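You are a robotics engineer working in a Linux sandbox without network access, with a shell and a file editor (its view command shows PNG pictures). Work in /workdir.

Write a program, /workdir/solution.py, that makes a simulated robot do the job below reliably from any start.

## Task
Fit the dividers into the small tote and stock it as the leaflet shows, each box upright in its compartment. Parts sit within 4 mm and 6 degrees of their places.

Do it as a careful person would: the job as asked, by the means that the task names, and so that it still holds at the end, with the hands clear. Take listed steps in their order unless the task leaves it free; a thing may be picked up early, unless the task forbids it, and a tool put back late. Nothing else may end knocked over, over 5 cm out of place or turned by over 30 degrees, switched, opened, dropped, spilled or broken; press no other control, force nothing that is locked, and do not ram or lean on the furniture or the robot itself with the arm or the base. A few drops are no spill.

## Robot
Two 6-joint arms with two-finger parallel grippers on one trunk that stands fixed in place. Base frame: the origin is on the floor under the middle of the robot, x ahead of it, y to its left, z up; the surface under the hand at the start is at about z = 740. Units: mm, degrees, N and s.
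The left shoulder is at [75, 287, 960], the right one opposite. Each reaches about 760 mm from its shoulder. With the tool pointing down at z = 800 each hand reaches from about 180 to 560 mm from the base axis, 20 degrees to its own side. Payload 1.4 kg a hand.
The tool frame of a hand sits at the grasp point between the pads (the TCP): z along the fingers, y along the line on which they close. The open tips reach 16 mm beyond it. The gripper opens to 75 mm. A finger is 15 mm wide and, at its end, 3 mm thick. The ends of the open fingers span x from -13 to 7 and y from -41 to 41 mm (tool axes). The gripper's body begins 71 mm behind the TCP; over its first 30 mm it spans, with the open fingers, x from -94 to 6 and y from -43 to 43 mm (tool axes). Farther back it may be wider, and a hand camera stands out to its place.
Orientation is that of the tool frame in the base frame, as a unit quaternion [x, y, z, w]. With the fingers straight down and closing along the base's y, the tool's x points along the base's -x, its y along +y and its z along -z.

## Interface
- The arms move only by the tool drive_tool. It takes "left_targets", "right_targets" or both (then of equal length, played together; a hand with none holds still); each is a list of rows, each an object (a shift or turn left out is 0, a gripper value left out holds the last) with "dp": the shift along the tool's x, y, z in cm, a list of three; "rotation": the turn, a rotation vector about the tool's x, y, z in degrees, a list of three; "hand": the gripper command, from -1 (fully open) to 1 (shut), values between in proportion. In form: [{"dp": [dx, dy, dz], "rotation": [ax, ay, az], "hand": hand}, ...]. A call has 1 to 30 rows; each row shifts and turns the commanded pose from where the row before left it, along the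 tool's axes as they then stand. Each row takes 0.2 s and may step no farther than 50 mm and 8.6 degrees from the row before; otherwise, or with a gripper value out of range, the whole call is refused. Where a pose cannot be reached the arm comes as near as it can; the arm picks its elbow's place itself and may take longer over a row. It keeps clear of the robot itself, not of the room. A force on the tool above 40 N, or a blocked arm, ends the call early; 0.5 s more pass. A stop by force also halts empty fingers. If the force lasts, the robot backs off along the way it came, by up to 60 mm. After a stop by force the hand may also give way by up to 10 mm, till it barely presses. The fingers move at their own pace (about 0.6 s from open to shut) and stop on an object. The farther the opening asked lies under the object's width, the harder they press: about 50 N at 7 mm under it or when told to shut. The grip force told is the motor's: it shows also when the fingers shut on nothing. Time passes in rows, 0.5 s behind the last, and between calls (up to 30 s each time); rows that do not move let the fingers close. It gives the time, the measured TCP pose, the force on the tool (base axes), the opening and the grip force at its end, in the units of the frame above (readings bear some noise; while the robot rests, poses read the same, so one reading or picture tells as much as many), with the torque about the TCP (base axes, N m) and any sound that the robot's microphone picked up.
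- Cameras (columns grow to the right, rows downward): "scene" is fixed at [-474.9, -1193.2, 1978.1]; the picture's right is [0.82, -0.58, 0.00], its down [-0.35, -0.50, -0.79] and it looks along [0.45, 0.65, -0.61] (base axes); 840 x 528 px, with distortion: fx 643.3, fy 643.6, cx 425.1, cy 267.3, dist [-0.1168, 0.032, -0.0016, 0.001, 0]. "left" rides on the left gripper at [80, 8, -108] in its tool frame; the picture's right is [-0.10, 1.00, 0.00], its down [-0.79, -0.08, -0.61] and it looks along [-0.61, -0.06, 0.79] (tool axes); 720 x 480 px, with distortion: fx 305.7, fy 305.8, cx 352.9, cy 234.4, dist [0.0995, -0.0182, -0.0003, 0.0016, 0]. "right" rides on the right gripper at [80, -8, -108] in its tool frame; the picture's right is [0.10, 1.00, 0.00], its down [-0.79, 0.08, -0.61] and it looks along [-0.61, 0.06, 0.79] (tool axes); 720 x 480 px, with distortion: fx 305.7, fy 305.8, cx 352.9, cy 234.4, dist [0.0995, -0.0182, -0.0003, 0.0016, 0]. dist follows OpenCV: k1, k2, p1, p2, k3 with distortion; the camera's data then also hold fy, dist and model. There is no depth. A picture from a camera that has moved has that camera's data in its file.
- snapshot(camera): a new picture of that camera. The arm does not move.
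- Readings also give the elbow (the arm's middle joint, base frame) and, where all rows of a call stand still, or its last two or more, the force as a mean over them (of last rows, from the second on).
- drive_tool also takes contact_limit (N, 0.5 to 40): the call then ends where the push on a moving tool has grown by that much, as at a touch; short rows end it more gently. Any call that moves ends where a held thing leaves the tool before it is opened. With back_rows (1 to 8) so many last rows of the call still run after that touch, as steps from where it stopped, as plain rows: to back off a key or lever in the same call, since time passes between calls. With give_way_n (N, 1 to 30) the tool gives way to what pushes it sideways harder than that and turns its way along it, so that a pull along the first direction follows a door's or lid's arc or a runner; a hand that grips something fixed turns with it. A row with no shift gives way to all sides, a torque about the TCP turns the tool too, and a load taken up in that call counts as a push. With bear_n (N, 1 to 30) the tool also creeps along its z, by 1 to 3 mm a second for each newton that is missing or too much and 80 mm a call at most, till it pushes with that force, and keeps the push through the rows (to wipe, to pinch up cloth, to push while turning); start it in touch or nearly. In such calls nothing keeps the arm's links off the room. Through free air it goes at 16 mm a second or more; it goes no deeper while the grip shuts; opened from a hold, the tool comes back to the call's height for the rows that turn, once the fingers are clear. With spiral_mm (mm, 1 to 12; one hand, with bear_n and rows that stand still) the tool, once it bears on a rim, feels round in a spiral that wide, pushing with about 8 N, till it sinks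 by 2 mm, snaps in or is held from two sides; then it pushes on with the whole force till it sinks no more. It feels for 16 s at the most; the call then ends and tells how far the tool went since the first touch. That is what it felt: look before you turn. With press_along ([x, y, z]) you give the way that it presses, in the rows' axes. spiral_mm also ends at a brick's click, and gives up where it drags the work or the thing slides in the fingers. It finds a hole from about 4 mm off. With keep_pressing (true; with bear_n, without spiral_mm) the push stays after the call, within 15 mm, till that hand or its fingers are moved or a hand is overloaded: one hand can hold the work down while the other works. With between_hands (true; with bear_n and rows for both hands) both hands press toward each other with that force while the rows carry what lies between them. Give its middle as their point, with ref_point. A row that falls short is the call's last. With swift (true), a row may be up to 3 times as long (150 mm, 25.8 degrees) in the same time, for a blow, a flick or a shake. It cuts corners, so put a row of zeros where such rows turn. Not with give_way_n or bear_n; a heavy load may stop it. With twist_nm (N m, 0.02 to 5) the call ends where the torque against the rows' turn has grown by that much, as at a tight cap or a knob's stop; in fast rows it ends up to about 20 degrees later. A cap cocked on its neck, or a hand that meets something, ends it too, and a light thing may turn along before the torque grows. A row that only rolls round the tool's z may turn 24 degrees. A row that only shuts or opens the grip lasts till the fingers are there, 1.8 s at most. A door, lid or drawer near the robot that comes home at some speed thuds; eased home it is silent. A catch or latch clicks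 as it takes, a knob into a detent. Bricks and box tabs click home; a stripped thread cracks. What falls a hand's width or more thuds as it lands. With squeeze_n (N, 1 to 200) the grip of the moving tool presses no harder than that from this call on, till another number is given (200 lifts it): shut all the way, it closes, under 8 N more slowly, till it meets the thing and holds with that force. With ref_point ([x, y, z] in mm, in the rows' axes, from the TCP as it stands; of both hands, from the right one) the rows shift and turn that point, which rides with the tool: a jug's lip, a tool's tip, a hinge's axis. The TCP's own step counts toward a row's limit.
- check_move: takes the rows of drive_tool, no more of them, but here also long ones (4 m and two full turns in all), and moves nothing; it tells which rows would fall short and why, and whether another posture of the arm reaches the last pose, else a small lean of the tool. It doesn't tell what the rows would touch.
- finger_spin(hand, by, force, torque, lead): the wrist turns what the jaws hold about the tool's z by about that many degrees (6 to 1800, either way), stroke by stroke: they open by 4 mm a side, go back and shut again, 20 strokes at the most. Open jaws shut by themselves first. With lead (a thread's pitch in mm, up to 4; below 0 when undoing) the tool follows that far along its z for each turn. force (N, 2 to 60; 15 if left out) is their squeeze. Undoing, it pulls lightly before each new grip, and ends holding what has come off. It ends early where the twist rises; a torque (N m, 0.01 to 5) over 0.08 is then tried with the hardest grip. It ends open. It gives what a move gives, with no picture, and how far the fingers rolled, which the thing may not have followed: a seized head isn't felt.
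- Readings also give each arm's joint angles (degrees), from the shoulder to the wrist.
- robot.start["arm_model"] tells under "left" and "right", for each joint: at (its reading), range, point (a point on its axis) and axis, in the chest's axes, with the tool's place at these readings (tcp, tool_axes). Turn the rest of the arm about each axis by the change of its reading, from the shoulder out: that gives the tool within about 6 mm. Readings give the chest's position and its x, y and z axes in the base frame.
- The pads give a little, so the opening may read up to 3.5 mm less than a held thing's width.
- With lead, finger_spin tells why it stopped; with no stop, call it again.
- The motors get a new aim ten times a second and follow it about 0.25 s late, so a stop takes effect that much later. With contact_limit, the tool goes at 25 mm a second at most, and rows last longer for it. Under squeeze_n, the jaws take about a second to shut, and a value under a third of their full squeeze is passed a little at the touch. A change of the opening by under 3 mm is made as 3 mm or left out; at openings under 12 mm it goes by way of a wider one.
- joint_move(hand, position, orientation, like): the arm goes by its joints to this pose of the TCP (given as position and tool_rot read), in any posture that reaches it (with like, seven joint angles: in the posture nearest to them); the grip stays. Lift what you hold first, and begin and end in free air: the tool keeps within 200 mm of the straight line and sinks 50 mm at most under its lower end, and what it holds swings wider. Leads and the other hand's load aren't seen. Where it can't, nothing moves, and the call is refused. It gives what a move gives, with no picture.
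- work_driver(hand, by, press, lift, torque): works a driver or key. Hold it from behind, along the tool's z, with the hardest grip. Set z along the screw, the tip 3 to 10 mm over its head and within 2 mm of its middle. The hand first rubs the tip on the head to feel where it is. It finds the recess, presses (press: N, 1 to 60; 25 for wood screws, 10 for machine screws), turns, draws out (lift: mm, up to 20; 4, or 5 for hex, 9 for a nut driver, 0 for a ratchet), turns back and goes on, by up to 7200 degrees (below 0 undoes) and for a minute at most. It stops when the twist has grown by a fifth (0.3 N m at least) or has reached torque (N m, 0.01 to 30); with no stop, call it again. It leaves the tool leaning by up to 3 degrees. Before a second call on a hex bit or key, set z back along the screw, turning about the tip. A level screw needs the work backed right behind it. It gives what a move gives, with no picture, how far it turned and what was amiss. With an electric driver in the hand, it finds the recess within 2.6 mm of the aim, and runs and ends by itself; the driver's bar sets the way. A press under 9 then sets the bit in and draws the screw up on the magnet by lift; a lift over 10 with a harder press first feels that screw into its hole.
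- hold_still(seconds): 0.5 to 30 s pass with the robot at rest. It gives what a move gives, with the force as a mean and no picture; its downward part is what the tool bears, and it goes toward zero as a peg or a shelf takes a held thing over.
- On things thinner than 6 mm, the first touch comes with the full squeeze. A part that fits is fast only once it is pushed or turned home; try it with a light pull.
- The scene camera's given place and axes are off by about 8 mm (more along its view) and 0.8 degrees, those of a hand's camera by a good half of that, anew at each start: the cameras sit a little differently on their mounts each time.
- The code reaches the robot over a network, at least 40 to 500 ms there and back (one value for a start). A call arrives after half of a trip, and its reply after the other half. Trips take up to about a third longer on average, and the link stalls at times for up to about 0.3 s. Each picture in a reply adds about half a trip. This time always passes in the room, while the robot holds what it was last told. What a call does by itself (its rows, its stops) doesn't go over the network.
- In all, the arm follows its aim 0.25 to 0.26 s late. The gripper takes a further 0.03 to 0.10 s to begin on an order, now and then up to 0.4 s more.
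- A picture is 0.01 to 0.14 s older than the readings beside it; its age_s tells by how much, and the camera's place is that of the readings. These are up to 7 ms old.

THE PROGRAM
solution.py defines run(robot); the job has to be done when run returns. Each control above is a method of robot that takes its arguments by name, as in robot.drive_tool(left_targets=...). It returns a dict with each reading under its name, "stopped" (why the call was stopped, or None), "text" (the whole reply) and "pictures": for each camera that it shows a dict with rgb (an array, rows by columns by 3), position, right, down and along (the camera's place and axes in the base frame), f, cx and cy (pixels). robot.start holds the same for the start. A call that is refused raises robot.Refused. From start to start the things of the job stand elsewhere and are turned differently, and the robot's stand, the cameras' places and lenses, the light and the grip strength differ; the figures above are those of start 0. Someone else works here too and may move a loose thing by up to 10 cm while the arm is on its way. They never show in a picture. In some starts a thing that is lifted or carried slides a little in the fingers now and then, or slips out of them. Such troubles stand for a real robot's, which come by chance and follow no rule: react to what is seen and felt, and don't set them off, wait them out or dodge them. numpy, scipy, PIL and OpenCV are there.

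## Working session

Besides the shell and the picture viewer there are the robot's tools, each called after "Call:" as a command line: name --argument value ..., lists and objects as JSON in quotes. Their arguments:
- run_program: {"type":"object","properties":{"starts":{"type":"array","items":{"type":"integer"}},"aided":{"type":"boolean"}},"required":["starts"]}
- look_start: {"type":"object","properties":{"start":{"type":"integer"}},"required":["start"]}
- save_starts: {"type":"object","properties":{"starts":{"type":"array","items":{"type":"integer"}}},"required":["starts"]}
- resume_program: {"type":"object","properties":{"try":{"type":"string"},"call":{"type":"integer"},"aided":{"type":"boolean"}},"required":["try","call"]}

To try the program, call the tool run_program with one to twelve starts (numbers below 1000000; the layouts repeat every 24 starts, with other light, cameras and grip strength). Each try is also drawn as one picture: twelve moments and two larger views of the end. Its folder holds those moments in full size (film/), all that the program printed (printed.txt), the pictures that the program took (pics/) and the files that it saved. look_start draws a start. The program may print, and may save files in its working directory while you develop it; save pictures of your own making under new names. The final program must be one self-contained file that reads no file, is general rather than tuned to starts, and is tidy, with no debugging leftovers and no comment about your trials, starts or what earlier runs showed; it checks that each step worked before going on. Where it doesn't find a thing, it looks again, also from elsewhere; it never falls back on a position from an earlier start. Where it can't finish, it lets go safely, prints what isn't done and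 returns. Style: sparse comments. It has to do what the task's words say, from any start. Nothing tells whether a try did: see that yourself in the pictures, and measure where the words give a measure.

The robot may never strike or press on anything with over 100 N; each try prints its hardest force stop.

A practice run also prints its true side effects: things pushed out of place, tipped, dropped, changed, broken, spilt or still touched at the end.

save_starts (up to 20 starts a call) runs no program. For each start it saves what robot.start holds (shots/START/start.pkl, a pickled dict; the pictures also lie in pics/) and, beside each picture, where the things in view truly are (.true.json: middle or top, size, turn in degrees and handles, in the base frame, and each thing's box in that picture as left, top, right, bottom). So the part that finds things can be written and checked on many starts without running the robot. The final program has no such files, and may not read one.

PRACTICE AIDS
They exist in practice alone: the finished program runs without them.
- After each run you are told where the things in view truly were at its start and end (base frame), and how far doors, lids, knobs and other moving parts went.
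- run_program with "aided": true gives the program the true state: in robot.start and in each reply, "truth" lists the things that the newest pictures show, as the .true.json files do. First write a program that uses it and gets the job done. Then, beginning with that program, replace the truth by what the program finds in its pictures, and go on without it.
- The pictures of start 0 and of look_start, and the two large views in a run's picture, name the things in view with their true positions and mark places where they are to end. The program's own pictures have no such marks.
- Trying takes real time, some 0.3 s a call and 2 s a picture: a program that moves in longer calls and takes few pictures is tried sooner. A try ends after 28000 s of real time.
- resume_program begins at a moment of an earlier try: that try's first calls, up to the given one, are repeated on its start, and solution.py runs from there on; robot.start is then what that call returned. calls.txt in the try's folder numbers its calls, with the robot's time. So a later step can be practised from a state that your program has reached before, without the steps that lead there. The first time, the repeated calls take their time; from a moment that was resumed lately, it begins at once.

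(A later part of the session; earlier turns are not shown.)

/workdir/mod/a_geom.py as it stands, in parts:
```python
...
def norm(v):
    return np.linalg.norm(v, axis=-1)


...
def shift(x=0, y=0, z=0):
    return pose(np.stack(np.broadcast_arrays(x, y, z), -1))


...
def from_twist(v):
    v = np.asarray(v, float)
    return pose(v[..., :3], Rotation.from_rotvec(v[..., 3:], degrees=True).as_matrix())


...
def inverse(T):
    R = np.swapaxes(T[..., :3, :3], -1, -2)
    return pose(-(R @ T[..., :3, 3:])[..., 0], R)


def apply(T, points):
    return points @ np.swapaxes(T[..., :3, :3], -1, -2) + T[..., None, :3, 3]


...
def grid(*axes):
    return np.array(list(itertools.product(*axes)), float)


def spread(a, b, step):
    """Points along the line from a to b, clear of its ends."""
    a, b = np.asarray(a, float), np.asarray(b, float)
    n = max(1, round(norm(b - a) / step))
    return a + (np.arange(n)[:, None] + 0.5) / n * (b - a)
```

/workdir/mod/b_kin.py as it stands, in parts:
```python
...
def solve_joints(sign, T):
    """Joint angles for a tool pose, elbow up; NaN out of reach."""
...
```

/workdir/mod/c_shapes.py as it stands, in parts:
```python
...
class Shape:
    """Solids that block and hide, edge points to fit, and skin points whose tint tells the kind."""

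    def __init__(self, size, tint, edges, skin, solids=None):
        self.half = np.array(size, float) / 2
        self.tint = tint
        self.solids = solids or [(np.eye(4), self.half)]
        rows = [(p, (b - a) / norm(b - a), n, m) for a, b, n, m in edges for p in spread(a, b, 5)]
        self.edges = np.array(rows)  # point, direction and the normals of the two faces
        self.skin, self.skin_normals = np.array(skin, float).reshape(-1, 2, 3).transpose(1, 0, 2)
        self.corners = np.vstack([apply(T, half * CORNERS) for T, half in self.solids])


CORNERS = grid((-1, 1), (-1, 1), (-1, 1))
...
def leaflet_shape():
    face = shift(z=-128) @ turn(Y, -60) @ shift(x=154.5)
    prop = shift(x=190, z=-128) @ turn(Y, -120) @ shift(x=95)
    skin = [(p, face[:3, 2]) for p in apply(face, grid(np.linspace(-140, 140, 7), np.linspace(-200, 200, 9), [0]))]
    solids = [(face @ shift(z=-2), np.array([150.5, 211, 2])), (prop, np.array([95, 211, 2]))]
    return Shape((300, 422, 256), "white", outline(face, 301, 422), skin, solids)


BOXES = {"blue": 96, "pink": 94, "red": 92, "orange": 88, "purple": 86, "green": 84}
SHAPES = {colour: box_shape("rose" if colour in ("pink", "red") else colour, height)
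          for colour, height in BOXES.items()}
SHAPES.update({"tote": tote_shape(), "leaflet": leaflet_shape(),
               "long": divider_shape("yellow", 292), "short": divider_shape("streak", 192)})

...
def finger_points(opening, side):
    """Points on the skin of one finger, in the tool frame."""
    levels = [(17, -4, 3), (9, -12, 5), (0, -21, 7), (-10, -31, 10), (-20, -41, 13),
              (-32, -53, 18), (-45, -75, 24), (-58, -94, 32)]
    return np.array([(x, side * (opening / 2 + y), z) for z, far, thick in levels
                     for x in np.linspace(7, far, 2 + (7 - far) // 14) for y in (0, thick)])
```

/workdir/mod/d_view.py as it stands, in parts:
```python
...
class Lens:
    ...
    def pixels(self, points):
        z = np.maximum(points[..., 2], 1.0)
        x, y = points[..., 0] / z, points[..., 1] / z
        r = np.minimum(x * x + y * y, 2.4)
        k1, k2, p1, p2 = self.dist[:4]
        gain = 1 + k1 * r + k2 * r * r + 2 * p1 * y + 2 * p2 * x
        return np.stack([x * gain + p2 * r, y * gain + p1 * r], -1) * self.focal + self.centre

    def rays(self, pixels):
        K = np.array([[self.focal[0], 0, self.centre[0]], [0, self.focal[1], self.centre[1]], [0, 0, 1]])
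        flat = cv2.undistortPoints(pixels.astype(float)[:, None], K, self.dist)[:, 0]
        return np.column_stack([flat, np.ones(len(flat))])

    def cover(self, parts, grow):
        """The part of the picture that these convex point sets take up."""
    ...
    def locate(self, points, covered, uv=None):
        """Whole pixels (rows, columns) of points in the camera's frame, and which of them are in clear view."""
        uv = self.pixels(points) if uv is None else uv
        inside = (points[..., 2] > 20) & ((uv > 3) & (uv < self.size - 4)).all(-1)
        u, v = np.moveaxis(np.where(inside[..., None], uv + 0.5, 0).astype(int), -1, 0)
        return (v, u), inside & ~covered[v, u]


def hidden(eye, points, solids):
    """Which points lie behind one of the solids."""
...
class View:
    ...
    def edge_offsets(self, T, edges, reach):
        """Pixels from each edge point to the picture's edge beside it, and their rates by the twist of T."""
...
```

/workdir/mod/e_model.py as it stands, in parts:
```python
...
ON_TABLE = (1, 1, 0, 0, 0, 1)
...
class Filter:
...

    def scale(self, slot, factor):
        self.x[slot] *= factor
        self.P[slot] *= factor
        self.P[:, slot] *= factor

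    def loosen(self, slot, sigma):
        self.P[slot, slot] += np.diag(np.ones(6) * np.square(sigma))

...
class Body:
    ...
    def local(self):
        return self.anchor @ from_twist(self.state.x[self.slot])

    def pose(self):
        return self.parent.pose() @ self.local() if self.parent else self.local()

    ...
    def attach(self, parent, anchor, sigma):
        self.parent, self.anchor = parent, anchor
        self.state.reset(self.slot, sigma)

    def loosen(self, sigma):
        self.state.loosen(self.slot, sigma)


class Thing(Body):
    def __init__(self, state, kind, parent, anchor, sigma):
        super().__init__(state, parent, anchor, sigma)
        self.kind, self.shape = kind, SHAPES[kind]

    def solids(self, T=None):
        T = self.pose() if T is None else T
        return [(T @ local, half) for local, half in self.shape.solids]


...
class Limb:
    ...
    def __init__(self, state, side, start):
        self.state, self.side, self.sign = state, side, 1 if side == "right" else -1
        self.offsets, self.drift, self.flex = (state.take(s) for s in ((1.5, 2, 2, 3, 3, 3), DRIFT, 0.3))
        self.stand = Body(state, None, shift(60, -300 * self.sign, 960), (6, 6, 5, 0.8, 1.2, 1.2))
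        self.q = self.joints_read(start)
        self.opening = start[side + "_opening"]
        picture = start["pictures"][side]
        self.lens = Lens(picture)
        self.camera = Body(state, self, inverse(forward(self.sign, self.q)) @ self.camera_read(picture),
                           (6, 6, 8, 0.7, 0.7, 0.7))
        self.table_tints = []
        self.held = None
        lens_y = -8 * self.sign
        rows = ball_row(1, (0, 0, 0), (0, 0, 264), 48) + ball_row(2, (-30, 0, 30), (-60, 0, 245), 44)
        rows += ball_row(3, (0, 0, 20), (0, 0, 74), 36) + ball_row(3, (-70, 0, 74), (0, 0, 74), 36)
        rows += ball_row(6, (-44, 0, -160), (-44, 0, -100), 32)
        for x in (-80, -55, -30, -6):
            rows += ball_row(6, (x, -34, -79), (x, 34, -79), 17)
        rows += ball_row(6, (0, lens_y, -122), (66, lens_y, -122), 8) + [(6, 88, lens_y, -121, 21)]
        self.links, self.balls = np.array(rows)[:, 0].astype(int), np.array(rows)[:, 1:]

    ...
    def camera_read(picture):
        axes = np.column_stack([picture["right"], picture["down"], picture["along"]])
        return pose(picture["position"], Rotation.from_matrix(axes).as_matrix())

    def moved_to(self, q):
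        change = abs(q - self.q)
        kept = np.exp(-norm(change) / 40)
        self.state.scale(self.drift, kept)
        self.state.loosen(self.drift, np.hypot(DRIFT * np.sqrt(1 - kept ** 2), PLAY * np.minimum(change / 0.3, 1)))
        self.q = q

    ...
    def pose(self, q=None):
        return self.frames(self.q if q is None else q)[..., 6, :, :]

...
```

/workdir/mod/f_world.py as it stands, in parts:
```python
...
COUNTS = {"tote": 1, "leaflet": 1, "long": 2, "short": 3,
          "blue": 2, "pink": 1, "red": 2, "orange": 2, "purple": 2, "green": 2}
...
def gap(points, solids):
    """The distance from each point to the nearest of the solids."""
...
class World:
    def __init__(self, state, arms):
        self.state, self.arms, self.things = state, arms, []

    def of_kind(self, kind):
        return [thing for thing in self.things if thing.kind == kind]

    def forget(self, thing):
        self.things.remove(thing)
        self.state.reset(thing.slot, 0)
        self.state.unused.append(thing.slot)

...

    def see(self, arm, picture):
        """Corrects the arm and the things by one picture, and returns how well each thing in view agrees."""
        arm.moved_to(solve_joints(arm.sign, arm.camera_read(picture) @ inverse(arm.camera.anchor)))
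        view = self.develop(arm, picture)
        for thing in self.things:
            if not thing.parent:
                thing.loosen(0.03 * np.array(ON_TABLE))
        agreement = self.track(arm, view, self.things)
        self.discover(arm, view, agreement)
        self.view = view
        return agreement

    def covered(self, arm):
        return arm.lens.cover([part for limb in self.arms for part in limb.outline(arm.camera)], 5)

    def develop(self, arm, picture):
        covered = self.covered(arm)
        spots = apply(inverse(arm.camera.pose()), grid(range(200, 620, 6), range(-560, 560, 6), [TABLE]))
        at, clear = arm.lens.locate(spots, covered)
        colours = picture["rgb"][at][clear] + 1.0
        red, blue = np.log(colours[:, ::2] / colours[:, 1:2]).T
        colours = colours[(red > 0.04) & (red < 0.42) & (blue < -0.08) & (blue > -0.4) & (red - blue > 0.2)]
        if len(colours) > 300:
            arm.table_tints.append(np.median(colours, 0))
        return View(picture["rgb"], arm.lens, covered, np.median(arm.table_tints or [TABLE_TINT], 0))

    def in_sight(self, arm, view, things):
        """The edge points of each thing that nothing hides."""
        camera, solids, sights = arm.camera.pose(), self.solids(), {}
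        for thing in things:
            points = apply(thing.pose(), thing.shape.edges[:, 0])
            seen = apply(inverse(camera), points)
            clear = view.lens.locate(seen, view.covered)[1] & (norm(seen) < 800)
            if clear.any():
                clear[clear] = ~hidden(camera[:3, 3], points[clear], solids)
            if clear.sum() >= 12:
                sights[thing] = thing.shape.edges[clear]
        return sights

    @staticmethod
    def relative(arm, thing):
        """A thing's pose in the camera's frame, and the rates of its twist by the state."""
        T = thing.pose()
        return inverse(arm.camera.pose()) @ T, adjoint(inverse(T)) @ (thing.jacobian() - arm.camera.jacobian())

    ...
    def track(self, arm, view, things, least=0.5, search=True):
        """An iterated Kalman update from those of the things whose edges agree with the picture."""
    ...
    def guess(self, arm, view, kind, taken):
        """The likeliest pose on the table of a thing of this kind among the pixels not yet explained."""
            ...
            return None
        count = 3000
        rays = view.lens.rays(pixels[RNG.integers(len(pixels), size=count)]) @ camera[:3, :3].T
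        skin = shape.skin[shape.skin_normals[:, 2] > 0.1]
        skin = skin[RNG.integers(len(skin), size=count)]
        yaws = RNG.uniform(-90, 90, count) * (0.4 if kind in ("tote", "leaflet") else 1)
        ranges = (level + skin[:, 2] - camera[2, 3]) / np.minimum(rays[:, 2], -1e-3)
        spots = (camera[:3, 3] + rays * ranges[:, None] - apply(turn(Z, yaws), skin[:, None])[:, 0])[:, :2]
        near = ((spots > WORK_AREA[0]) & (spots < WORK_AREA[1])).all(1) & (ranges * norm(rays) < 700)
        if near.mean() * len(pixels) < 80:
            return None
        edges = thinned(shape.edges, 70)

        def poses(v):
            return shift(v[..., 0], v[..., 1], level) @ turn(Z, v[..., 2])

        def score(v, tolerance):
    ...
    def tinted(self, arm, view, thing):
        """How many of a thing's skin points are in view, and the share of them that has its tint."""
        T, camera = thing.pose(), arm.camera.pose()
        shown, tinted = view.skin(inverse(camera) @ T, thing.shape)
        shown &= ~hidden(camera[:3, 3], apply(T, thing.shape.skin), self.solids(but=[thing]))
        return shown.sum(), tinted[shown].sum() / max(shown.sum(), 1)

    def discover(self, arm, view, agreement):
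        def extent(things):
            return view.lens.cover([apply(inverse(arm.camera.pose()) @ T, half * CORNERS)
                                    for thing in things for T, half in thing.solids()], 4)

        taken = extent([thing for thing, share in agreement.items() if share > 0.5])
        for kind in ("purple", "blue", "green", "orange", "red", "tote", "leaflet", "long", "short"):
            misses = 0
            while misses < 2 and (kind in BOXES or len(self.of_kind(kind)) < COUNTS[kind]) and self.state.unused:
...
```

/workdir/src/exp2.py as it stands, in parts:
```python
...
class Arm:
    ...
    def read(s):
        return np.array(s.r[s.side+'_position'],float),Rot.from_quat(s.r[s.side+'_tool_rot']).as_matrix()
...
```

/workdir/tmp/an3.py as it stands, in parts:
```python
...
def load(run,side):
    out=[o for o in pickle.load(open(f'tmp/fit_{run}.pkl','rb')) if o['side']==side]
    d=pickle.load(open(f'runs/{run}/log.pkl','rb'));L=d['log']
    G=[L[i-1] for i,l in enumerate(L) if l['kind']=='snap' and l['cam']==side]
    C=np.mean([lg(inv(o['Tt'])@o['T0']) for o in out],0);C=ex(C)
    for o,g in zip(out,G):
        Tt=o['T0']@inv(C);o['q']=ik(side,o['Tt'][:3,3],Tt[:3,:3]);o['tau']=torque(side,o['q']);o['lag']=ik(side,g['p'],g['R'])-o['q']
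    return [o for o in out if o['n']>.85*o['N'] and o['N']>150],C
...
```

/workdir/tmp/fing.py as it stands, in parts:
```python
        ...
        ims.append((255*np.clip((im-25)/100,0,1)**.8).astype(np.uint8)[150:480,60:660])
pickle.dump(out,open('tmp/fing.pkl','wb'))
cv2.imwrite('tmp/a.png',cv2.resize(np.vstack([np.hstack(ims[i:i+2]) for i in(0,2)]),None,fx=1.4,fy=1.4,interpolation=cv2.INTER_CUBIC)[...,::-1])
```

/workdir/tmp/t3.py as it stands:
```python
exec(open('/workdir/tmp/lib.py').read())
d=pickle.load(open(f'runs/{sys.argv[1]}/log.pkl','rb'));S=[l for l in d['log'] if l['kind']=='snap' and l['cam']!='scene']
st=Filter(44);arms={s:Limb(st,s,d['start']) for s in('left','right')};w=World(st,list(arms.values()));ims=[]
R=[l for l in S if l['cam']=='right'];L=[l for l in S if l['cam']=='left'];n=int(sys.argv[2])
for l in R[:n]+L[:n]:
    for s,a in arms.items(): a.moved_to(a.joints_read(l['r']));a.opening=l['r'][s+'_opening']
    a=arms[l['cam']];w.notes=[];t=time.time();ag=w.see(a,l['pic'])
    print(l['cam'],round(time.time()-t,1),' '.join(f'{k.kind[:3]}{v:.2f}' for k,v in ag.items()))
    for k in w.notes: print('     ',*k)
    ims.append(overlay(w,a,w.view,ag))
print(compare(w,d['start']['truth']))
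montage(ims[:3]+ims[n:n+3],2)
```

View /workdir/tmp/a.png

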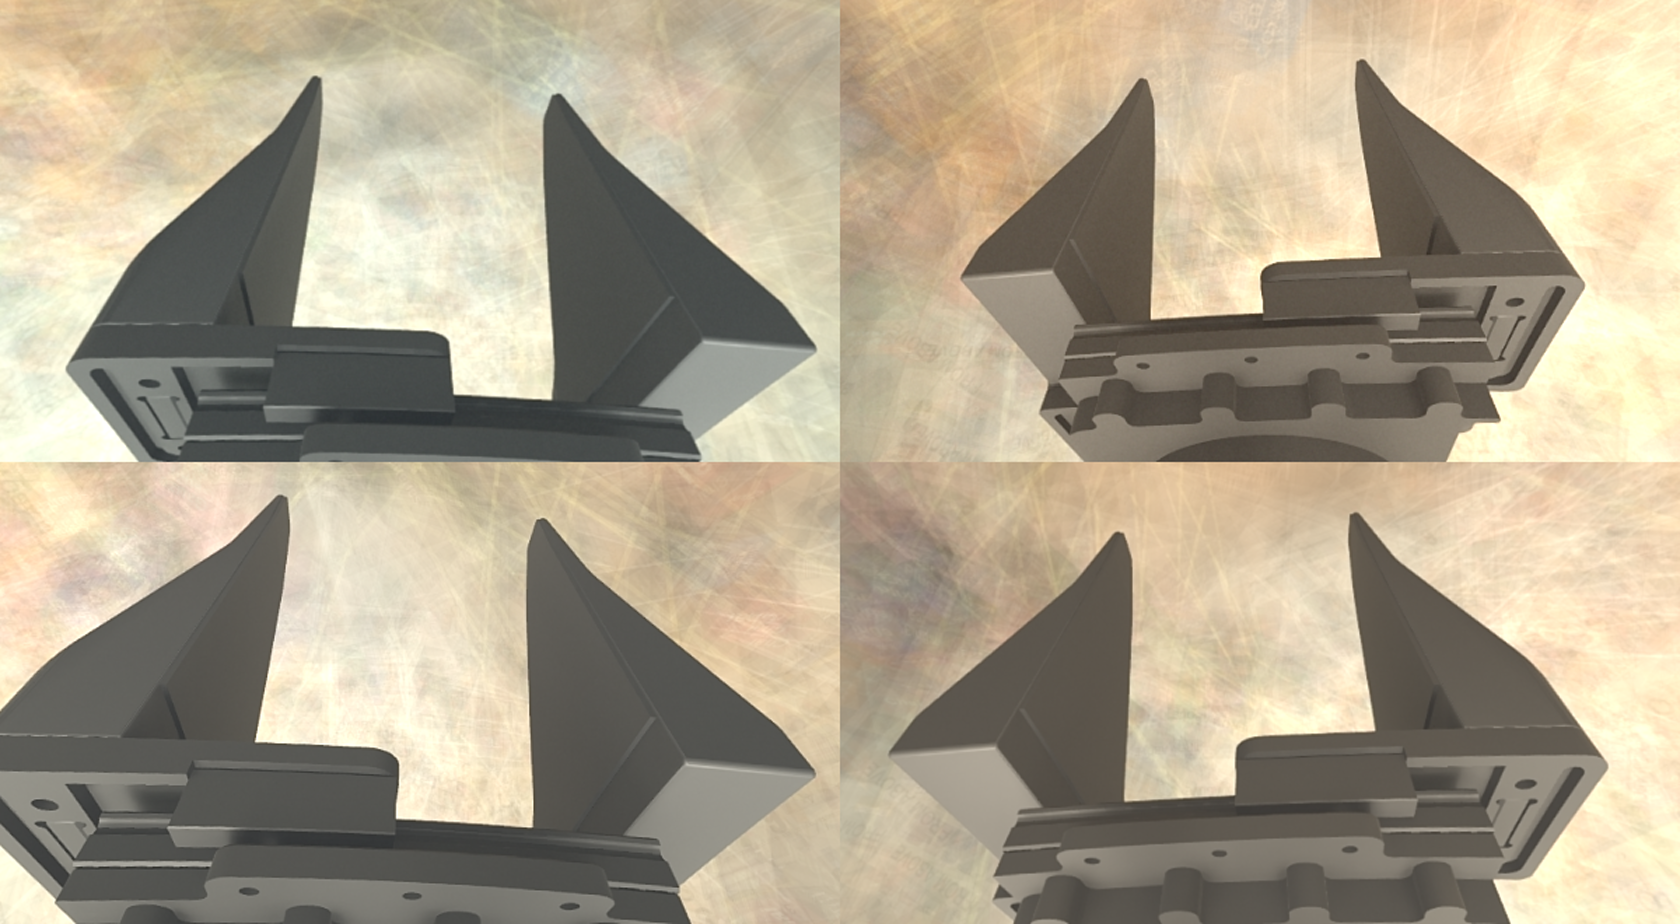

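```bash
cd /workdir; cat > tmp/fing2.py <<'E'
exec(open('/workdir/tmp/lib.py').read())
from scipy.optimize import least_squares
D=pickle.load(open('tmp/fing.pkl','rb'));data=[]
for key,(im,C,p) in D.items():
    p['rgb']=im;lens=Lens(p);g=im.mean(2);m=(cv2.GaussianBlur(g,(0,0),.7)<78)
    n,lab=cv2.connectedComponents(m.astype(np.uint8));m=lab==lab[440,360]
    cur={}
    for s in(-1,1):
        tip=lens.pixels(apply(inverse(C),np.array([[7,s*39,16.]])))[0];rows=[]
        u0=int(tip[0]);win=m[:,u0-12:u0+13];v0=np.flatnonzero(win.any(1))[0];u=u0-12+int(np.flatnonzero(win[v0]).mean())
        col=g[v0-4:v0+5,u];d=-np.diff(col);vt=v0-4+.5+(d**2*np.arange(8)).sum()/(d**2).sum()
        ins=[];outs=[]
        for v in range(v0+3,v0+135):
            if not m[v,u]: break
            a=u-np.argmin(m[v,u::-1]);b=u+np.argmin(m[v,u:]);e=[]
            for c in(a,b):
                if c<6 or c>712: e.append(np.nan);continue
                d=abs(np.diff(g[v,c-4:c+5]));e.append(c-4+.5+(d**3*np.arange(8)).sum()/(d**3).sum())
            ins.append((e[s<0],v));outs.append((e[s>0],v));u=(a+b)//2
        cur[s]=(lens.rays(np.array(ins)),lens.rays(np.array(outs)),lens.rays(np.array([[u0*0+np.mean([ins[0][0],outs[0][0]]),vt]])))
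    sg=1 if key[1]=='right' else -1
    data.append((C,cur,sg))
def back(C,r,ax,val):
    r=r@C[:3,:3].T;return C[:3,3]+r*((val-C[ax,3])/r[:,ax])[:,None]
def draw(Cs):
    im=np.zeros((800,1500,3),np.uint8)
    for k,((_,cur,sg),C) in enumerate(zip(data,Cs)):
        col=[(255,0,0),(0,255,0),(80,80,255),(255,255,0),(255,0,255),(0,255,255)][k]
        for s in(-1,1):
            a=back(C,cur[s][0],1,s*37.5);b=back(C,cur[s][1],0,7);o=400*(s*sg>0)
            for p in a: cv2.circle(im,(int(500+p[0]*4),int(o+300+p[2]*4)),1,col)
            for p in b: cv2.circle(im,(int(700+(abs(p[1])-37.5)*8),int(o+300+p[2]*4)),1,col)
            print(back(C,cur[s][2],0,7)[0],end='')
        print()
    for o in(0,400):
        for z in range(-70,21,10): cv2.line(im,(0,o+300+z*4),(1500,o+300+z*4),(60,60,60));cv2.putText(im,str(z),(0,o+300+z*4),0,.4,(255,255,255))
    for x in range(-100,11,10): cv2.line(im,(500+x*4,0),(500+x*4,800),(60,60,60));cv2.putText(im,str(x),(500+x*4,10),0,.4,(255,255,255))
    for y in range(0,41,5): cv2.line(im,(700+y*8,0),(700+y*8,800),(60,60,60));cv2.putText(im,str(y),(700+y*8,10),0,.4,(255,255,255))
    cv2.imwrite('tmp/a.png',im[:,:1100,::-1])
draw([d[0] for d in data]);pickle.dump(data,open('tmp/fing2.pkl','wb'))
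E
python tmp/fing2.py
```

```text
[  7.   -39.37  13.41][ 7.   38.47 13.74]
[  7.   -38.26  12.83][ 7.   39.02 12.73]
[  7.   -38.62  11.88][ 7.   38.46 12.6 ]
[  7.   -38.13  12.48][ 7.   39.37 12.29]
[  7.   -38.62  12.4 ][ 7.   38.39 12.72]
[  7.   -37.98  13.99][ 7.   39.53 14.53]
```

View /workdir/tmp/a.png

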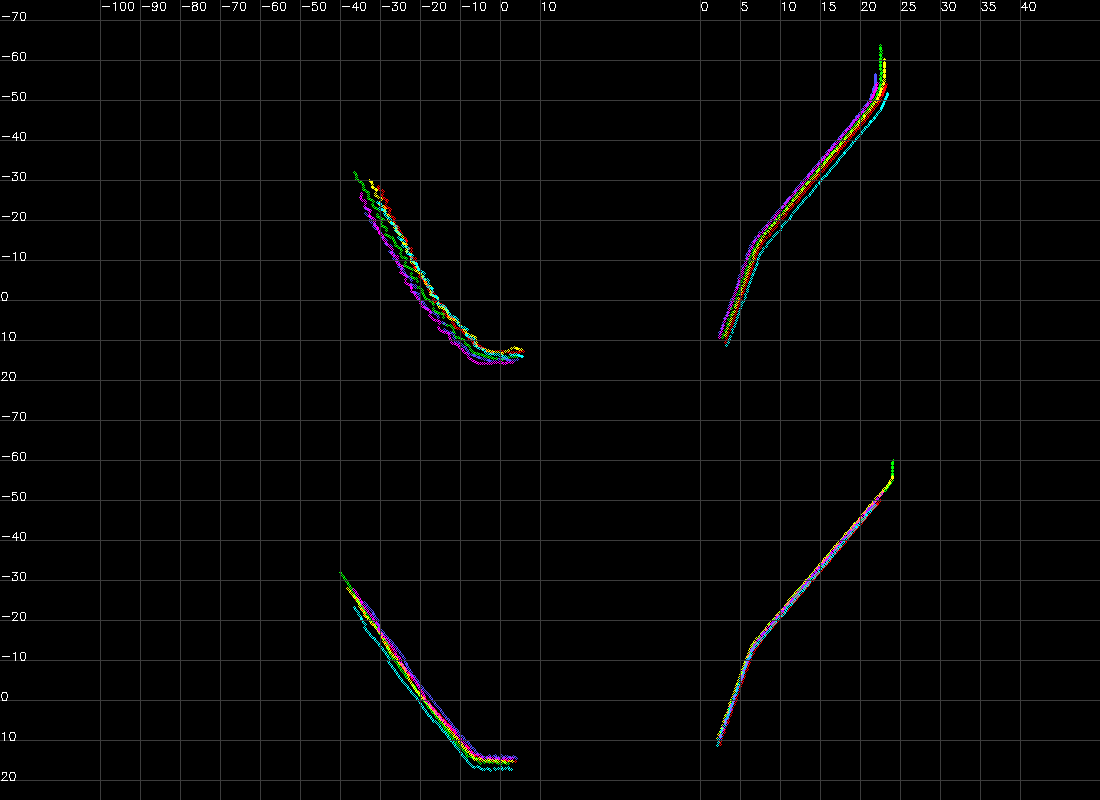

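```bash
cd /workdir; cat > tmp/fing3.py <<'E'
exec(open('/workdir/tmp/lib.py').read())
from scipy.optimize import least_squares
data=pickle.load(open('tmp/fing2.pkl','rb'))
def back(C,r,ax,val):
    r=r@C[:3,:3].T;return C[:3,3]+r*((val-C[ax,3])/r[:,ax])[:,None]
p0=np.array([5,15,2,7,6.5,-13,7,22,-50,-6,-20,-34.]);ps=np.array([1,1,1,1,1,2,.5,2,.01,2,2,2])
def lines(p,s):
    o=np.array([[p[0],p[2],p[1]],p[3:6],p[6:9]]);i=np.array([[p[0],0,p[1]],[p[9],0,p[1]],[p[10],0,0],[p[11],0,-22]])
    return [(a+[0,37.5,0])*[1,s,1] for a in(i,o)]
def dist(r,L):
    a,b=L[:-1],L[1:];d=b-a;t=np.clip(((r[:,None]-a)*d).sum(2)/(d*d).sum(1),0,1);e=r[:,None]-a-t[...,None]*d;k=norm(e).argmin(1);n=np.arange(len(k))
    return (e[n,k,0]*d[k,1]-e[n,k,1]*d[k,0])/norm(d[k])*305
sel=[]
for C,cur,sg in data:
    sel.append({s:(cur[s][0][back(C,cur[s][0],1,s*37.5)[:,2]>-18],cur[s][1][back(C,cur[s][1],0,7)[:,2]>-45],cur[s][2]) for s in(-1,1)})
def res(x,raw=False):
    p=x[:12];R=[]
    for k,(C,_,sg) in enumerate(data):
        Ci=inverse(C@from_twist(x[12+6*k:18+6*k]))
        for s in(-1,1):
            L=[apply(Ci,l) for l in lines(p,s)];L=[l[:,:2]/l[:,2:] for l in L]
            R+=[dist(sel[k][s][0][:,:2],L[0]),dist(sel[k][s][1][:,:2],L[1]),5*dist(sel[k][s][2][:,:2],np.array([L[0][0],L[1][0]]))]
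    R=np.concatenate(R)
    return R if raw else np.r_[R/.6,(p-p0)/ps,x[12:]/np.tile([1,1,1,.2,.2,.2],6)]
x=least_squares(res,np.r_[p0,np.zeros(36)],loss='soft_l1').x
print(x[:12],x[12:].reshape(6,6),res(x,True).std(),np.percentile(abs(res(x,True)),[50,90,99]))
E
python tmp/fing3.py
```

```text
[  5.25  14.78   2.7    6.65   6.7  -13.93   7.84  20.58 -50.    -6.06 -18.88 -33.31] [[ 1.03  0.89  0.64  0.05 -0.33  0.03]
 [-0.1   0.51 -0.07  0.01 -0.01 -0.02]
 [ 0.56 -0.61  0.47 -0.35 -0.32  0.11]
 [-0.69  0.07  0.77 -0.07  0.15 -0.01]
 [ 0.13  0.44 -0.15  0.07 -0.11  0.03]
 [-0.14  1.43 -0.11  0.06 -0.14  0.18]] 0.157086677474965 [0.08 0.25 0.48]
```

```bash
cd /workdir; tail -n +88 solution.py; tail -30 runs/009_start5/printed.txt | cut -c1-200
```

```text
    return np.array(J).T
def qread(a):
    q=np.delete(a.r[a.side+'_joint angles'],2);p,R=fk(a.side,q);pr,Rr=a.read()
    e=np.r_[pr-p,Rot.from_matrix(Rr@R.T).as_rotvec(degrees=True)];J=jac(a.side,q);w=np.array([.1]*3+[.05]*3)**-2
    return q+np.linalg.solve(J.T@(J*w[:,None])+np.eye(6)/.05**2,J.T@(w*e))
def run(robot):
    a=Arm(robot,'right');L=Arm(robot,'left');S='right';out=[]
    F=np.array([.3,.7,.45,.3,.32,.36])
    def err(p,R):
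        pr,Rr=a.read();return np.r_[pr-p,Rot.from_matrix(Rr@R.T).as_rotvec(degrees=True)]
    try:
        L.goj([200,560,1000],down(60))
        for ip,(p0,R) in enumerate((([470,-30,905],down(90,15)),([420,-120,900],down(90,0)),([480,20,900],down(0,35)))):
          p0=np.array(p0,float)
          for st in ('int','band','dith','dith2','dithS','open'):
            a.goj(p0+[-30,-20,25],R);a.goj(p0,R);qc=ik(S,p0,R);qt0=qc.copy();E=[];b=np.zeros(6)
            for k in range(16):
                p=p0+[0,0,-2.5*max(0,k-5)];qt=ik(S,p,R);q=qread(a);e=qt0-q
                if st=='int': qc=qc+qt-qt0+.6*e;rows_q(a,[qc])
                elif st=='open': rows_q(a,[qt])
                elif st=='band':
                    e=qt-q;lag=qc-q
                    n=np.where(abs(e)<.08,q+np.clip(lag,-F*.7,F*.7),np.where(lag*np.sign(e)>.6*F,qc+.8*e,qt+np.sign(e)*F*.8));qc=n;rows_q(a,[qc])
                else:
                    if k: b=b+.4*e
                    amp={'dith':[1.6,-1.6,1.3,-1.1,.9,-.7,.4,0],'dith2':[3,-3,2.6,-2.2,1.8,-1.4,1,-.5,0],'dithS':[1.5,1.5,-1.3,-1.3,1,1,-.7,-.7,.3,0]}[st]
                    rows_q(a,[qt+b+m*F*[1,1,-1,1,1,1] for m in amp])
                qt0=qt;E.append(err(p,R))
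            out.append((ip,st,np.array(E)))
    finally:
        pickle.dump(out,open('servo.pkl','wb'))
```

```bash
cd /workdir/mod && python - <<'E'
s=open('c_shapes.py').read()
s=s.replace('''    def __init__(self, size, tint, edges, skin, solids=None):''','''    def __init__(self, size, tint, edges, skin, solids=None, step=5):''').replace('spread(a, b, 5)]','spread(a, b, step)]')
s=s.replace('''        self.corners = np.vstack([apply(T, half * CORNERS) for T, half in self.solids])
''','')
s=s.replace('''BOXES = {''','''def fingers_shape():
    """The outline of the open fingers as the hand's camera sees it."""
    line = np.array([(-31.3, 37.5, -19), (-18.9, 37.5, 0), (-6.1, 37.5, 14.8), (5.25, 37.5, 14.8),
                     (5.25, 40.2, 14.8), (6.65, 44.2, -13.9), (7.7, 56.2, -45)])
    edges = [(a * mirror, b * mirror, X, X) for mirror in ((1, 1, 1), (1, -1, 1)) for a, b in zip(line, line[1:])]
    return Shape((1, 1, 1), None, edges, [], step=2)


BOXES = {''')
s=s.replace('''"leaflet": leaflet_shape(),
''','''"leaflet": leaflet_shape(), "fingers": fingers_shape(),
''')
s=s.replace('''    levels = [(17, -4, 3), (9, -12, 5), (0, -21, 7), (-10, -31, 10), (-20, -41, 13),
              (-32, -53, 18), (-45, -75, 24), (-58, -94, 32)]''','''    levels = [(15, -7, 3), (8, -13, 4), (0, -19, 5), (-7, -24, 6), (-14, -29, 7), (-26, -40, 12),
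              (-38, -58, 17), (-52, -94, 24), (-64, -94, 26)]''')
open('c_shapes.py','w').write(s)

s=open('e_model.py').read()
s=s.replace('''        self.table_tints = []
''','''        self.fingers, self.finger_fits = Thing(state, "fingers", self, np.eye(4), (0.4, 0.3, 0.4, 0.2, 0.2, 0.2)), 0
        self.table_tints = []
''')
open('e_model.py','w').write(s)

s=open('f_world.py').read()
a=s.index('    def see(');b=s.index('    def covered(')
s=s[:a]+'''    def see(self, arm, picture):
        """Corrects the arm and the things by one picture, and returns the things that it confirms."""
        arm.moved_to(solve_joints(arm.sign, arm.camera_read(picture) @ inverse(arm.camera.anchor)))
        view = self.develop(arm, picture)
        if arm.finger_fits < 3 and arm.opening > 74:
            view.covered = np.zeros_like(view.covered)
            arm.finger_fits += self.track(arm, view, [arm.fingers], 0.75).get(arm.fingers, 0) > 0.75
            view.covered = self.covered(arm)
        self.view = view
        for thing in self.things:
            if not thing.parent:
                thing.loosen(0.03 * np.array(ON_TABLE))
        before = self.state.copy()
        for _ in range(3):
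            shares = self.track(arm, view, self.things)
            if len(shares) < 3 or np.mean([share > 0.6 for share in shares.values()]) >= 0.4:
                break
            self.state.restore(before)
        else:
            if self.uncertainty(arm) > 4:
                return {}
        for thing in list(shares):
            shares[thing] = self.review(arm, view, thing)
        self.discover(arm, view, shares)
        for thing, share in shares.items():
            if share < 0.4 and thing in self.things and thing.parent not in self.arms:
                count, tint = self.tinted(arm, view, thing)
                if count >= 8 and (tint < 0.3 or share < 0.2) and len(self.in_sight(arm, view, [thing]).get(thing, ())) >= 30:
                    self.notes.append(("forget", thing.kind, thing.pose()[:3, 3].round(), share, count, tint))
                    self.forget(thing)
        return {thing: share for thing, share in shares.items() if thing in self.things}

    def uncertainty(self, arm):
        """By how many mm the camera may miss the best known thing."""
        rates = [self.relative(arm, thing)[1][:3] for thing in self.things if not thing.parent]
        return min([np.sqrt(np.trace(J @ self.state.P @ J.T)) for J in rates], default=99)

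    def agreement(self, arm, view, thing):
        """The share of a thing's edge points that agree with the picture: in all, and for the worst direction."""
        edges = self.in_sight(arm, view, [thing]).get(thing)
        if edges is None:
            return 0, 0, 0
        agree = abs(view.edge_offsets(self.relative(arm, thing)[0], edges, 2)[0]) < 0.9
        axis = abs(edges[:, 1]).argmax(1)
        return agree.mean(), min([agree[axis == k].mean() for k in range(3) if sum(axis == k) >= 8], default=1), len(edges)

    def review(self, arm, view, thing):
        """Fits a thing afresh if it seems to have shifted."""
        share, worst, count = self.agreement(arm, view, thing)
        if count < 30 or (share > 0.65 and worst > 0.35):
            return share
        before, anchor = self.state.copy(), thing.anchor
        sigma = np.array([5, 5, 5, 3, 3, 4.0]) * (ON_TABLE if thing.upright else 1)
        if thing.kind in ("long", "short"):
            sigma[0] = 20
        thing.attach(thing.parent, thing.local(), sigma)
        self.track(arm, view, [thing], 0.7)
        new_share, new_worst, new_count = self.agreement(arm, view, thing)
        better = new_share > 0.72 and new_worst > 0.55 and new_share + new_worst > share + worst + 0.3 and new_count > 0.7 * count
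        self.notes.append(("review", thing.kind, round(share, 2), round(worst, 2), count, round(new_share, 2), round(new_worst, 2), self.state.x[thing.slot].round(1), better))
        if better:
            return new_share
        thing.anchor = anchor
        self.state.restore(before)
        return share

'''+s[b:]
a=s.index('    def discover(')
s=s[:a]+'''    def discover(self, arm, view, shares):
        """Adds the things that the picture shows and that were not known there."""
        def extent(things):
            return view.lens.cover([apply(inverse(arm.camera.pose()) @ T, half * CORNERS)
                                    for thing in things for T, half in thing.solids()], 4)

        taken = extent([thing for thing, share in shares.items() if share > 0.5])
        for kind in ("purple", "blue", "green", "orange", "red", "tote", "leaflet", "long", "short"):
            misses = 0
            while misses < 2 and self.state.unused and (kind in BOXES or COUNTS[kind] > sum(
                    shares.get(thing, 1) > 0.5 for thing in self.of_kind(kind))):
                T = self.guess(arm, view, kind, taken)
                if T is None:
                    break
                name = self.shade(arm, view, T) if kind == "red" else kind
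                before = self.state.copy()
                thing = Thing(self.state, name, None, shift(z=SHAPES[name].half[2] - SHAPES[kind].half[2]) @ T,
                              (25, 25, 0.1, 0.05, 0.05, 10))
                rivals = [other for other in self.things if self.overlap(thing, other)]
                self.things = [other for other in self.things if other not in rivals] + [thing]
                self.track(arm, view, [thing], 0.7, search=False)
                found = self.convincing(arm, view, thing) and all(
                    other.kind == name or shares.get(other, 0) < 0.5 for other in rivals)
                taken |= extent([thing])
                self.things += rivals
                if found:
                    shares[self.adopt(thing, rivals)] = 1
                else:
                    self.state.restore(before)
                    self.forget(thing)
                    misses += 1

    def adopt(self, thing, rivals):
        """Lets a new find take the place of what was wrongly believed to be there."""
        if thing.kind in ("tote", "leaflet") and len(self.of_kind(thing.kind)) > 1:
            rivals = rivals + self.of_kind(thing.kind)[:1]
        for other in set(rivals):
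            if other.kind == thing.kind:
                for child in self.things:
                    child.parent = thing if child.parent is other else child.parent
            self.forget(other)
        return thing

    @staticmethod
    def overlap(thing, other):
        if isinstance(other.parent, Limb):
            return False
        points = apply(thing.pose(), thing.shape.edges[:, 0] * 0.98)
        return (gap(points, other.solids()) < 0.5).mean() > 0.05 or norm(thing.pose()[:3, 3] - other.pose()[:3, 3]) < 20

    def shade(self, arm, view, T):
        """Tells the red box from the pink one by its top."""
        top = grid(range(-22, 23, 3), range(-22, 23, 3), [BOXES["red"] / 2])
        at, clear = view.lens.locate(apply(inverse(arm.camera.pose()) @ T, top), view.covered)
        redness = np.percentile(view.redness[at][clear], 70) if clear.any() else 0
        self.notes.append(("shade", round(float(redness), 2)))
        return "red" if redness > 0.56 else "pink"

    def convincing(self, arm, view, thing):
        shape, camera = thing.shape, arm.camera.pose()
        share, worst, count = self.agreement(arm, view, thing)
        skin = apply(thing.pose(), shape.skin[shape.skin_normals[:, 2] > 0.1])
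        shown = view.lens.locate(apply(inverse(camera), skin), view.covered)[1]
        shown &= ~hidden(camera[:3, 3], skin, self.solids(but=[thing]))
        least = {"tote": 0.4, "leaflet": 0.2, "long": 0.93, "short": 0.93}.get(thing.kind, 0.6)
        J = self.relative(arm, thing)[1][:2]
        tint = self.tinted(arm, view, thing)[1]
        sigma = np.sqrt(np.trace(J @ self.state.P @ J.T))
        ok = share > 0.7 and worst > 0.5 and count >= 40 and shown.mean() >= least and tint > 0.5 and sigma < 1.5
        self.notes.append(("new", thing.kind, thing.pose()[:2, 3].round(), *np.round([share, worst, count, shown.mean(), tint, sigma], 2), ok))
        return ok


'''
s=s.replace('''ranges * norm(rays) < 700''','''ranges * norm(rays) < 620''')
s=s.replace("self.state, self.arms, self.things = state, arms, []","self.state, self.arms, self.things = state, arms, []\n        self.notes = []")
open('f_world.py','w').write(s)
s=open('e_model.py').read()
s=s.replace('''    def scale(self''','''    def copy(self):
        return self.x.copy(), self.P.copy()

    def restore(self, copy):
        self.x[:], self.P[:] = copy

    def scale(self''')
s=s.replace('''        self.kind, self.shape = kind, SHAPES[kind]
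''','''        self.kind, self.shape = kind, SHAPES[kind]

    @property
    def upright(self):
        return self.parent is None
''')
open('e_model.py','w').write(s)
E
cd /workdir; OMP_NUM_THREADS=1 python tmp/t3.py 006_start12 7 | cut -c1-170
```

```text
right 2.1 
      new purple [ 679. -365.] 0.76 0.7 111.0 1.0 0.62 3.74 False
      new purple [ 289. -450.] 0.8 0.64 55.0 0.0 0.56 4.17 False
      new green [ 284. -332.] 0.72 0.62 82.0 0.5 0.78 1.45 False
      new orange [ 438. -318.] 0.96 0.89 45.0 0.62 0.67 3.41 False
      new orange [ 570. -313.] 0.82 0.7 114.0 1.0 0.67 2.58 False
      shade 0.31
      new pink [ 598. -458.] 0.85 0.79 106.0 0.88 0.8 3.54 False
      new tote [538. -85.] 0.53 0.35 367.0 0.94 1.0 58.09 False
      new tote [781.  -8.] 0.37 0.14 290.0 0.86 0.9 65.88 False
      new long [ 319. -107.] 0.94 0.93 146.0 0.76 0.97 7.17 False
      new long [ 277. -106.] 0.93 0.92 143.0 0.76 0.97 6.19 False
      new short [ 720. -276.] 0.64 0.58 140.0 0.89 1.0 62.69 False
      new short [672. 189.] 0.5 0.5 138.0 1.0 0.96 65.94 False
right 2.0 ora1.00 lon1.00
      new blue [378. 159.] 0.65 0.47 116.0 1.0 0.75 57.58 False
      new orange [ 419. -320.] 0.91 0.81 114.0 1.0 0.65 0.48 True
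      new orange [ 569. -323.] 0.92 0.89 75.0 0.38 0.76 0.8 False
      shade 0.79
      new red [441. 155.] 0.82 0.65 114.0 1.0 0.83 1.91 False
      new tote [522. -95.] 0.56 0.47 290.0 0.63 0.95 41.73 False
      new tote [838. -65.] 0.4 0.32 87.0 0.54 0.89 50.62 False
      new leaflet [142.  58.] 0.7 0.16 119.0 0.24 0.87 41.43 False
      new leaflet [767.  97.] 0.43 0.39 46.0 0.21 1.0 50.84 False
      new long [ 321. -118.] 0.83 0.78 213.0 1.0 1.0 0.5 True
      new long [ 265. -116.] 0.3 0.27 147.0 0.67 1.0 37.9 False
      new short [587. 182.] 0.52 0.44 140.0 0.89 1.0 45.77 False
right 1.6 ora0.72 lon0.92 blu1.00
      new blue [337. 114.] 0.9 0.78 86.0 0.88 0.73 0.39 True
      shade 0.0
      new pink [441. 153.] 0.51 0.4 47.0 0.0 0.82 38.77 False
      shade 0.82
      new red [ 333. -560.] 0.87 1.0 23.0 0.25 0.71 2.04 False
      new tote [ 528. -102.] 0.83 0.65 198.0 0.37 1.0 0.44 False
      new tote [834.  35.] 0.4 0.4 97.0 0.46 1.0 41.53 False
      new leaflet [ 147. -326.] 0.59 0.07 143.0 0.51 0.69 36.54 False
      new long [ 275. -119.] 0.94 0.93 143.0 0.74 1.0 0.31 False
      new short [507.  58.] 0.43 0.3 155.0 1.0 1.0 38.57 False
      new short [694. 118.] 0.61 0.54 74.0 0.15 1.0 40.47 False
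right 1.8 ora0.94 lon0.96 pur1.00 ora1.00 tot1.00
      new purple [ 685. -390.] 0.87 0.65 99.0 0.75 0.75 0.79 True
      new green [ 280. -354.] 0.96 0.89 45.0 0.5 0.62 0.19 False
      new orange [ 567. -326.] 0.88 0.74 114.0 1.0 0.69 0.44 True
      new tote [526. -99.] 0.93 0.9 218.0 0.69 1.0 0.43 True
      new leaflet [703.  20.] 0.79 0.76 48.0 0.22 0.93 8.48 False
      new leaflet [454. -11.] 0.64 0.15 85.0 0.27 0.76 36.88 False
      new long [ 274. -121.] 0.85 0.82 117.0 0.48 1.0 0.45 False
      new short [ 823. -281.] 0.42 0.39 156.0 1.0 1.0 38.18 False
      new short [ 910. -272.] 0.3 0.27 126.0 0.56 1.0 38.75 False
right 1.7 ora0.99 lon0.97 ora0.71 tot0.95 lea1.00
      new purple [ 741. -219.] 0.68 0.47 72.0 0.25 0.06 37.67 False
      new green [ 279. -356.] 0.92 0.86 88.0 0.38 0.63 0.35 False
      shade 0.39
      new pink [ 738. -168.] 0.47 0.2 91.0 0.38 0.14 37.68 False
      new leaflet [ 693. -150.] 0.86 0.33 80.0 0.21 0.77 0.9 False
      new leaflet [ 693. -101.] 0.99 0.9 87.0 0.22 0.57 0.86 True
      new long [ 272. -122.] 0.76 0.7 74.0 0.36 0.93 0.45 False
      new short [628. 189.] 0.81 0.86 54.0 0.41 0.91 2.19 False
right 0.8 ora0.99 lon0.95 ora0.66 tot0.99 lea0.99
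      new purple [ 738. -219.] 0.6 0.56 30.0 0.25 0.13 37.27 False
      new green [ 279. -356.] 0.88 0.79 84.0 0.38 0.63 0.32 False
      new long [ 272. -122.] 0.8 0.76 75.0 0.38 0.94 0.41 False
      new short [632. 211.] 0.74 0.8 53.0 0.37 1.0 0.8 False
      new short [ 887. -195.] 0.0 0.0 0.0 0.0 0.0 37.99 False
right 1.6 ora1.00 lon0.95 ora0.68 tot0.91 lea0.96 gre1.00
      review orange 0.59 0.4 80 1.0 1.0 [1.3 0.1 0.  0.  0.  0. ] True
      review long 0.74 0.0 57 0.95 0.93 [-2.4 -0.2  0.   0.   0.   0.2] True
      review tote 0.66 0.3 302 0.91 0.82 [ 0.3  2.3  0.   0.   0.  -0. ] True
      new green [ 280. -358.] 0.88 0.78 95.0 0.62 0.67 0.31 True
      new orange [ 739. -225.] 0.07 0.0 15.0 0.0 0.17 35.8 False
      new long [ 273. -124.] 0.85 0.81 67.0 0.33 0.93 0.44 False
      new short [630. 178.] 0.95 0.94 43.0 0.3 1.0 0.55 False
      new short [ 766. -104.] 0.0 0.0 0.0 0.0 0.0 35.85 False
left 1.5 ora0.97 blu0.88 pur0.85 ora0.94 tot0.95 lea0.83 red1.00
      shade 0.89
      new red [439. 144.] 0.95 0.9 109.0 1.0 0.73 0.26 True
      new long [256. -52.] 0.5 0.08 113.0 0.33 0.93 35.58 False
      new short [548. 225.] 0.71 0.08 52.0 0.41 1.0 0.67 False
      new short [597. 253.] 0.51 0.0 35.0 0.26 1.0 35.86 False
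left 0.5 lon0.93 blu0.81 tot0.87 lea0.82 red1.00
      new short [541. 195.] 0.96 0.97 113.0 0.89 1.0 0.49 False
      new short [583. 187.] 0.66 0.67 122.0 0.96 1.0 35.7 False
left 0.5 blu0.89 tot0.89 gre0.74 red0.88
      new short [547. 196.] 0.95 0.93 97.0 0.56 1.0 1.01 False
      new short [638. 182.] 0.66 0.62 71.0 0.41 1.0 35.69 False
left 0.8 ora0.94 lon0.94 blu0.87 pur0.89 ora0.80 tot0.70 lea0.53 red0.99
      review orange 0.75 0.0 51 0.94 0.9 [-2.2 -0.9  0.   0.   0.   0.4] True
      new long [ 273. -119.] 0.97 0.88 154.0 0.6 1.0 1.03 False
      new short [542. 196.] 1.0 1.0 71.0 0.52 1.0 0.49 False
      new short [586. 188.] 0.56 0.29 90.0 0.56 1.0 35.63 False
left 1.0 lon0.98 blu0.53 pur0.81 ora0.97 tot0.89 lea0.86 gre0.99 red1.00 pur1.00
      review leaflet 0.41 0.38 82 0.86 0.62 [ 4.5 -0.   0.   0.   0.   0.7] True
      new purple [ 288. -475.] 0.98 0.95 52.0 0.81 0.87 1.24 True
      new long [270. -47.] 0.86 0.77 140.0 0.76 1.0 2.25 False
      new short [541. 196.] 0.98 0.96 53.0 0.33 1.0 0.58 False
      new short [634. 177.] 0.76 0.68 76.0 0.37 1.0 0.62 False
left 0.9 ora0.94 lon0.98 pur0.86 ora0.97 tot0.85 lea0.90 gre0.99 red1.00 pur0.97
      new long [270. -33.] 0.86 0.69 120.0 0.64 1.0 3.93 False
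      new short [541. 196.] 0.98 0.96 51.0 0.3 1.0 0.64 False
      new short [584. 187.] 0.91 0.84 58.0 0.33 1.0 0.71 False
left 0.8 lon0.97 blu0.67 pur0.83 ora0.92 tot0.91 lea0.79 gre0.99 red1.00 pur0.92
      new long [270. -38.] 0.86 0.69 145.0 0.79 0.94 5.98 False
      new short [541. 196.] 0.98 0.96 52.0 0.37 1.0 0.52 False
      new short [586. 189.] 0.8 0.62 59.0 0.37 1.0 0.62 False
[('orange', [-10.6, -3.3, -0.0], 1.0), ('long', [-11.1, -1.0, 0.1], 0.5), ('blue', [-10.9, -1.1, -0.1], 1.5), ('purple', [-9.3, -4.0, -0.1], 2.2), ('orange', [-10.3, -3.3
```

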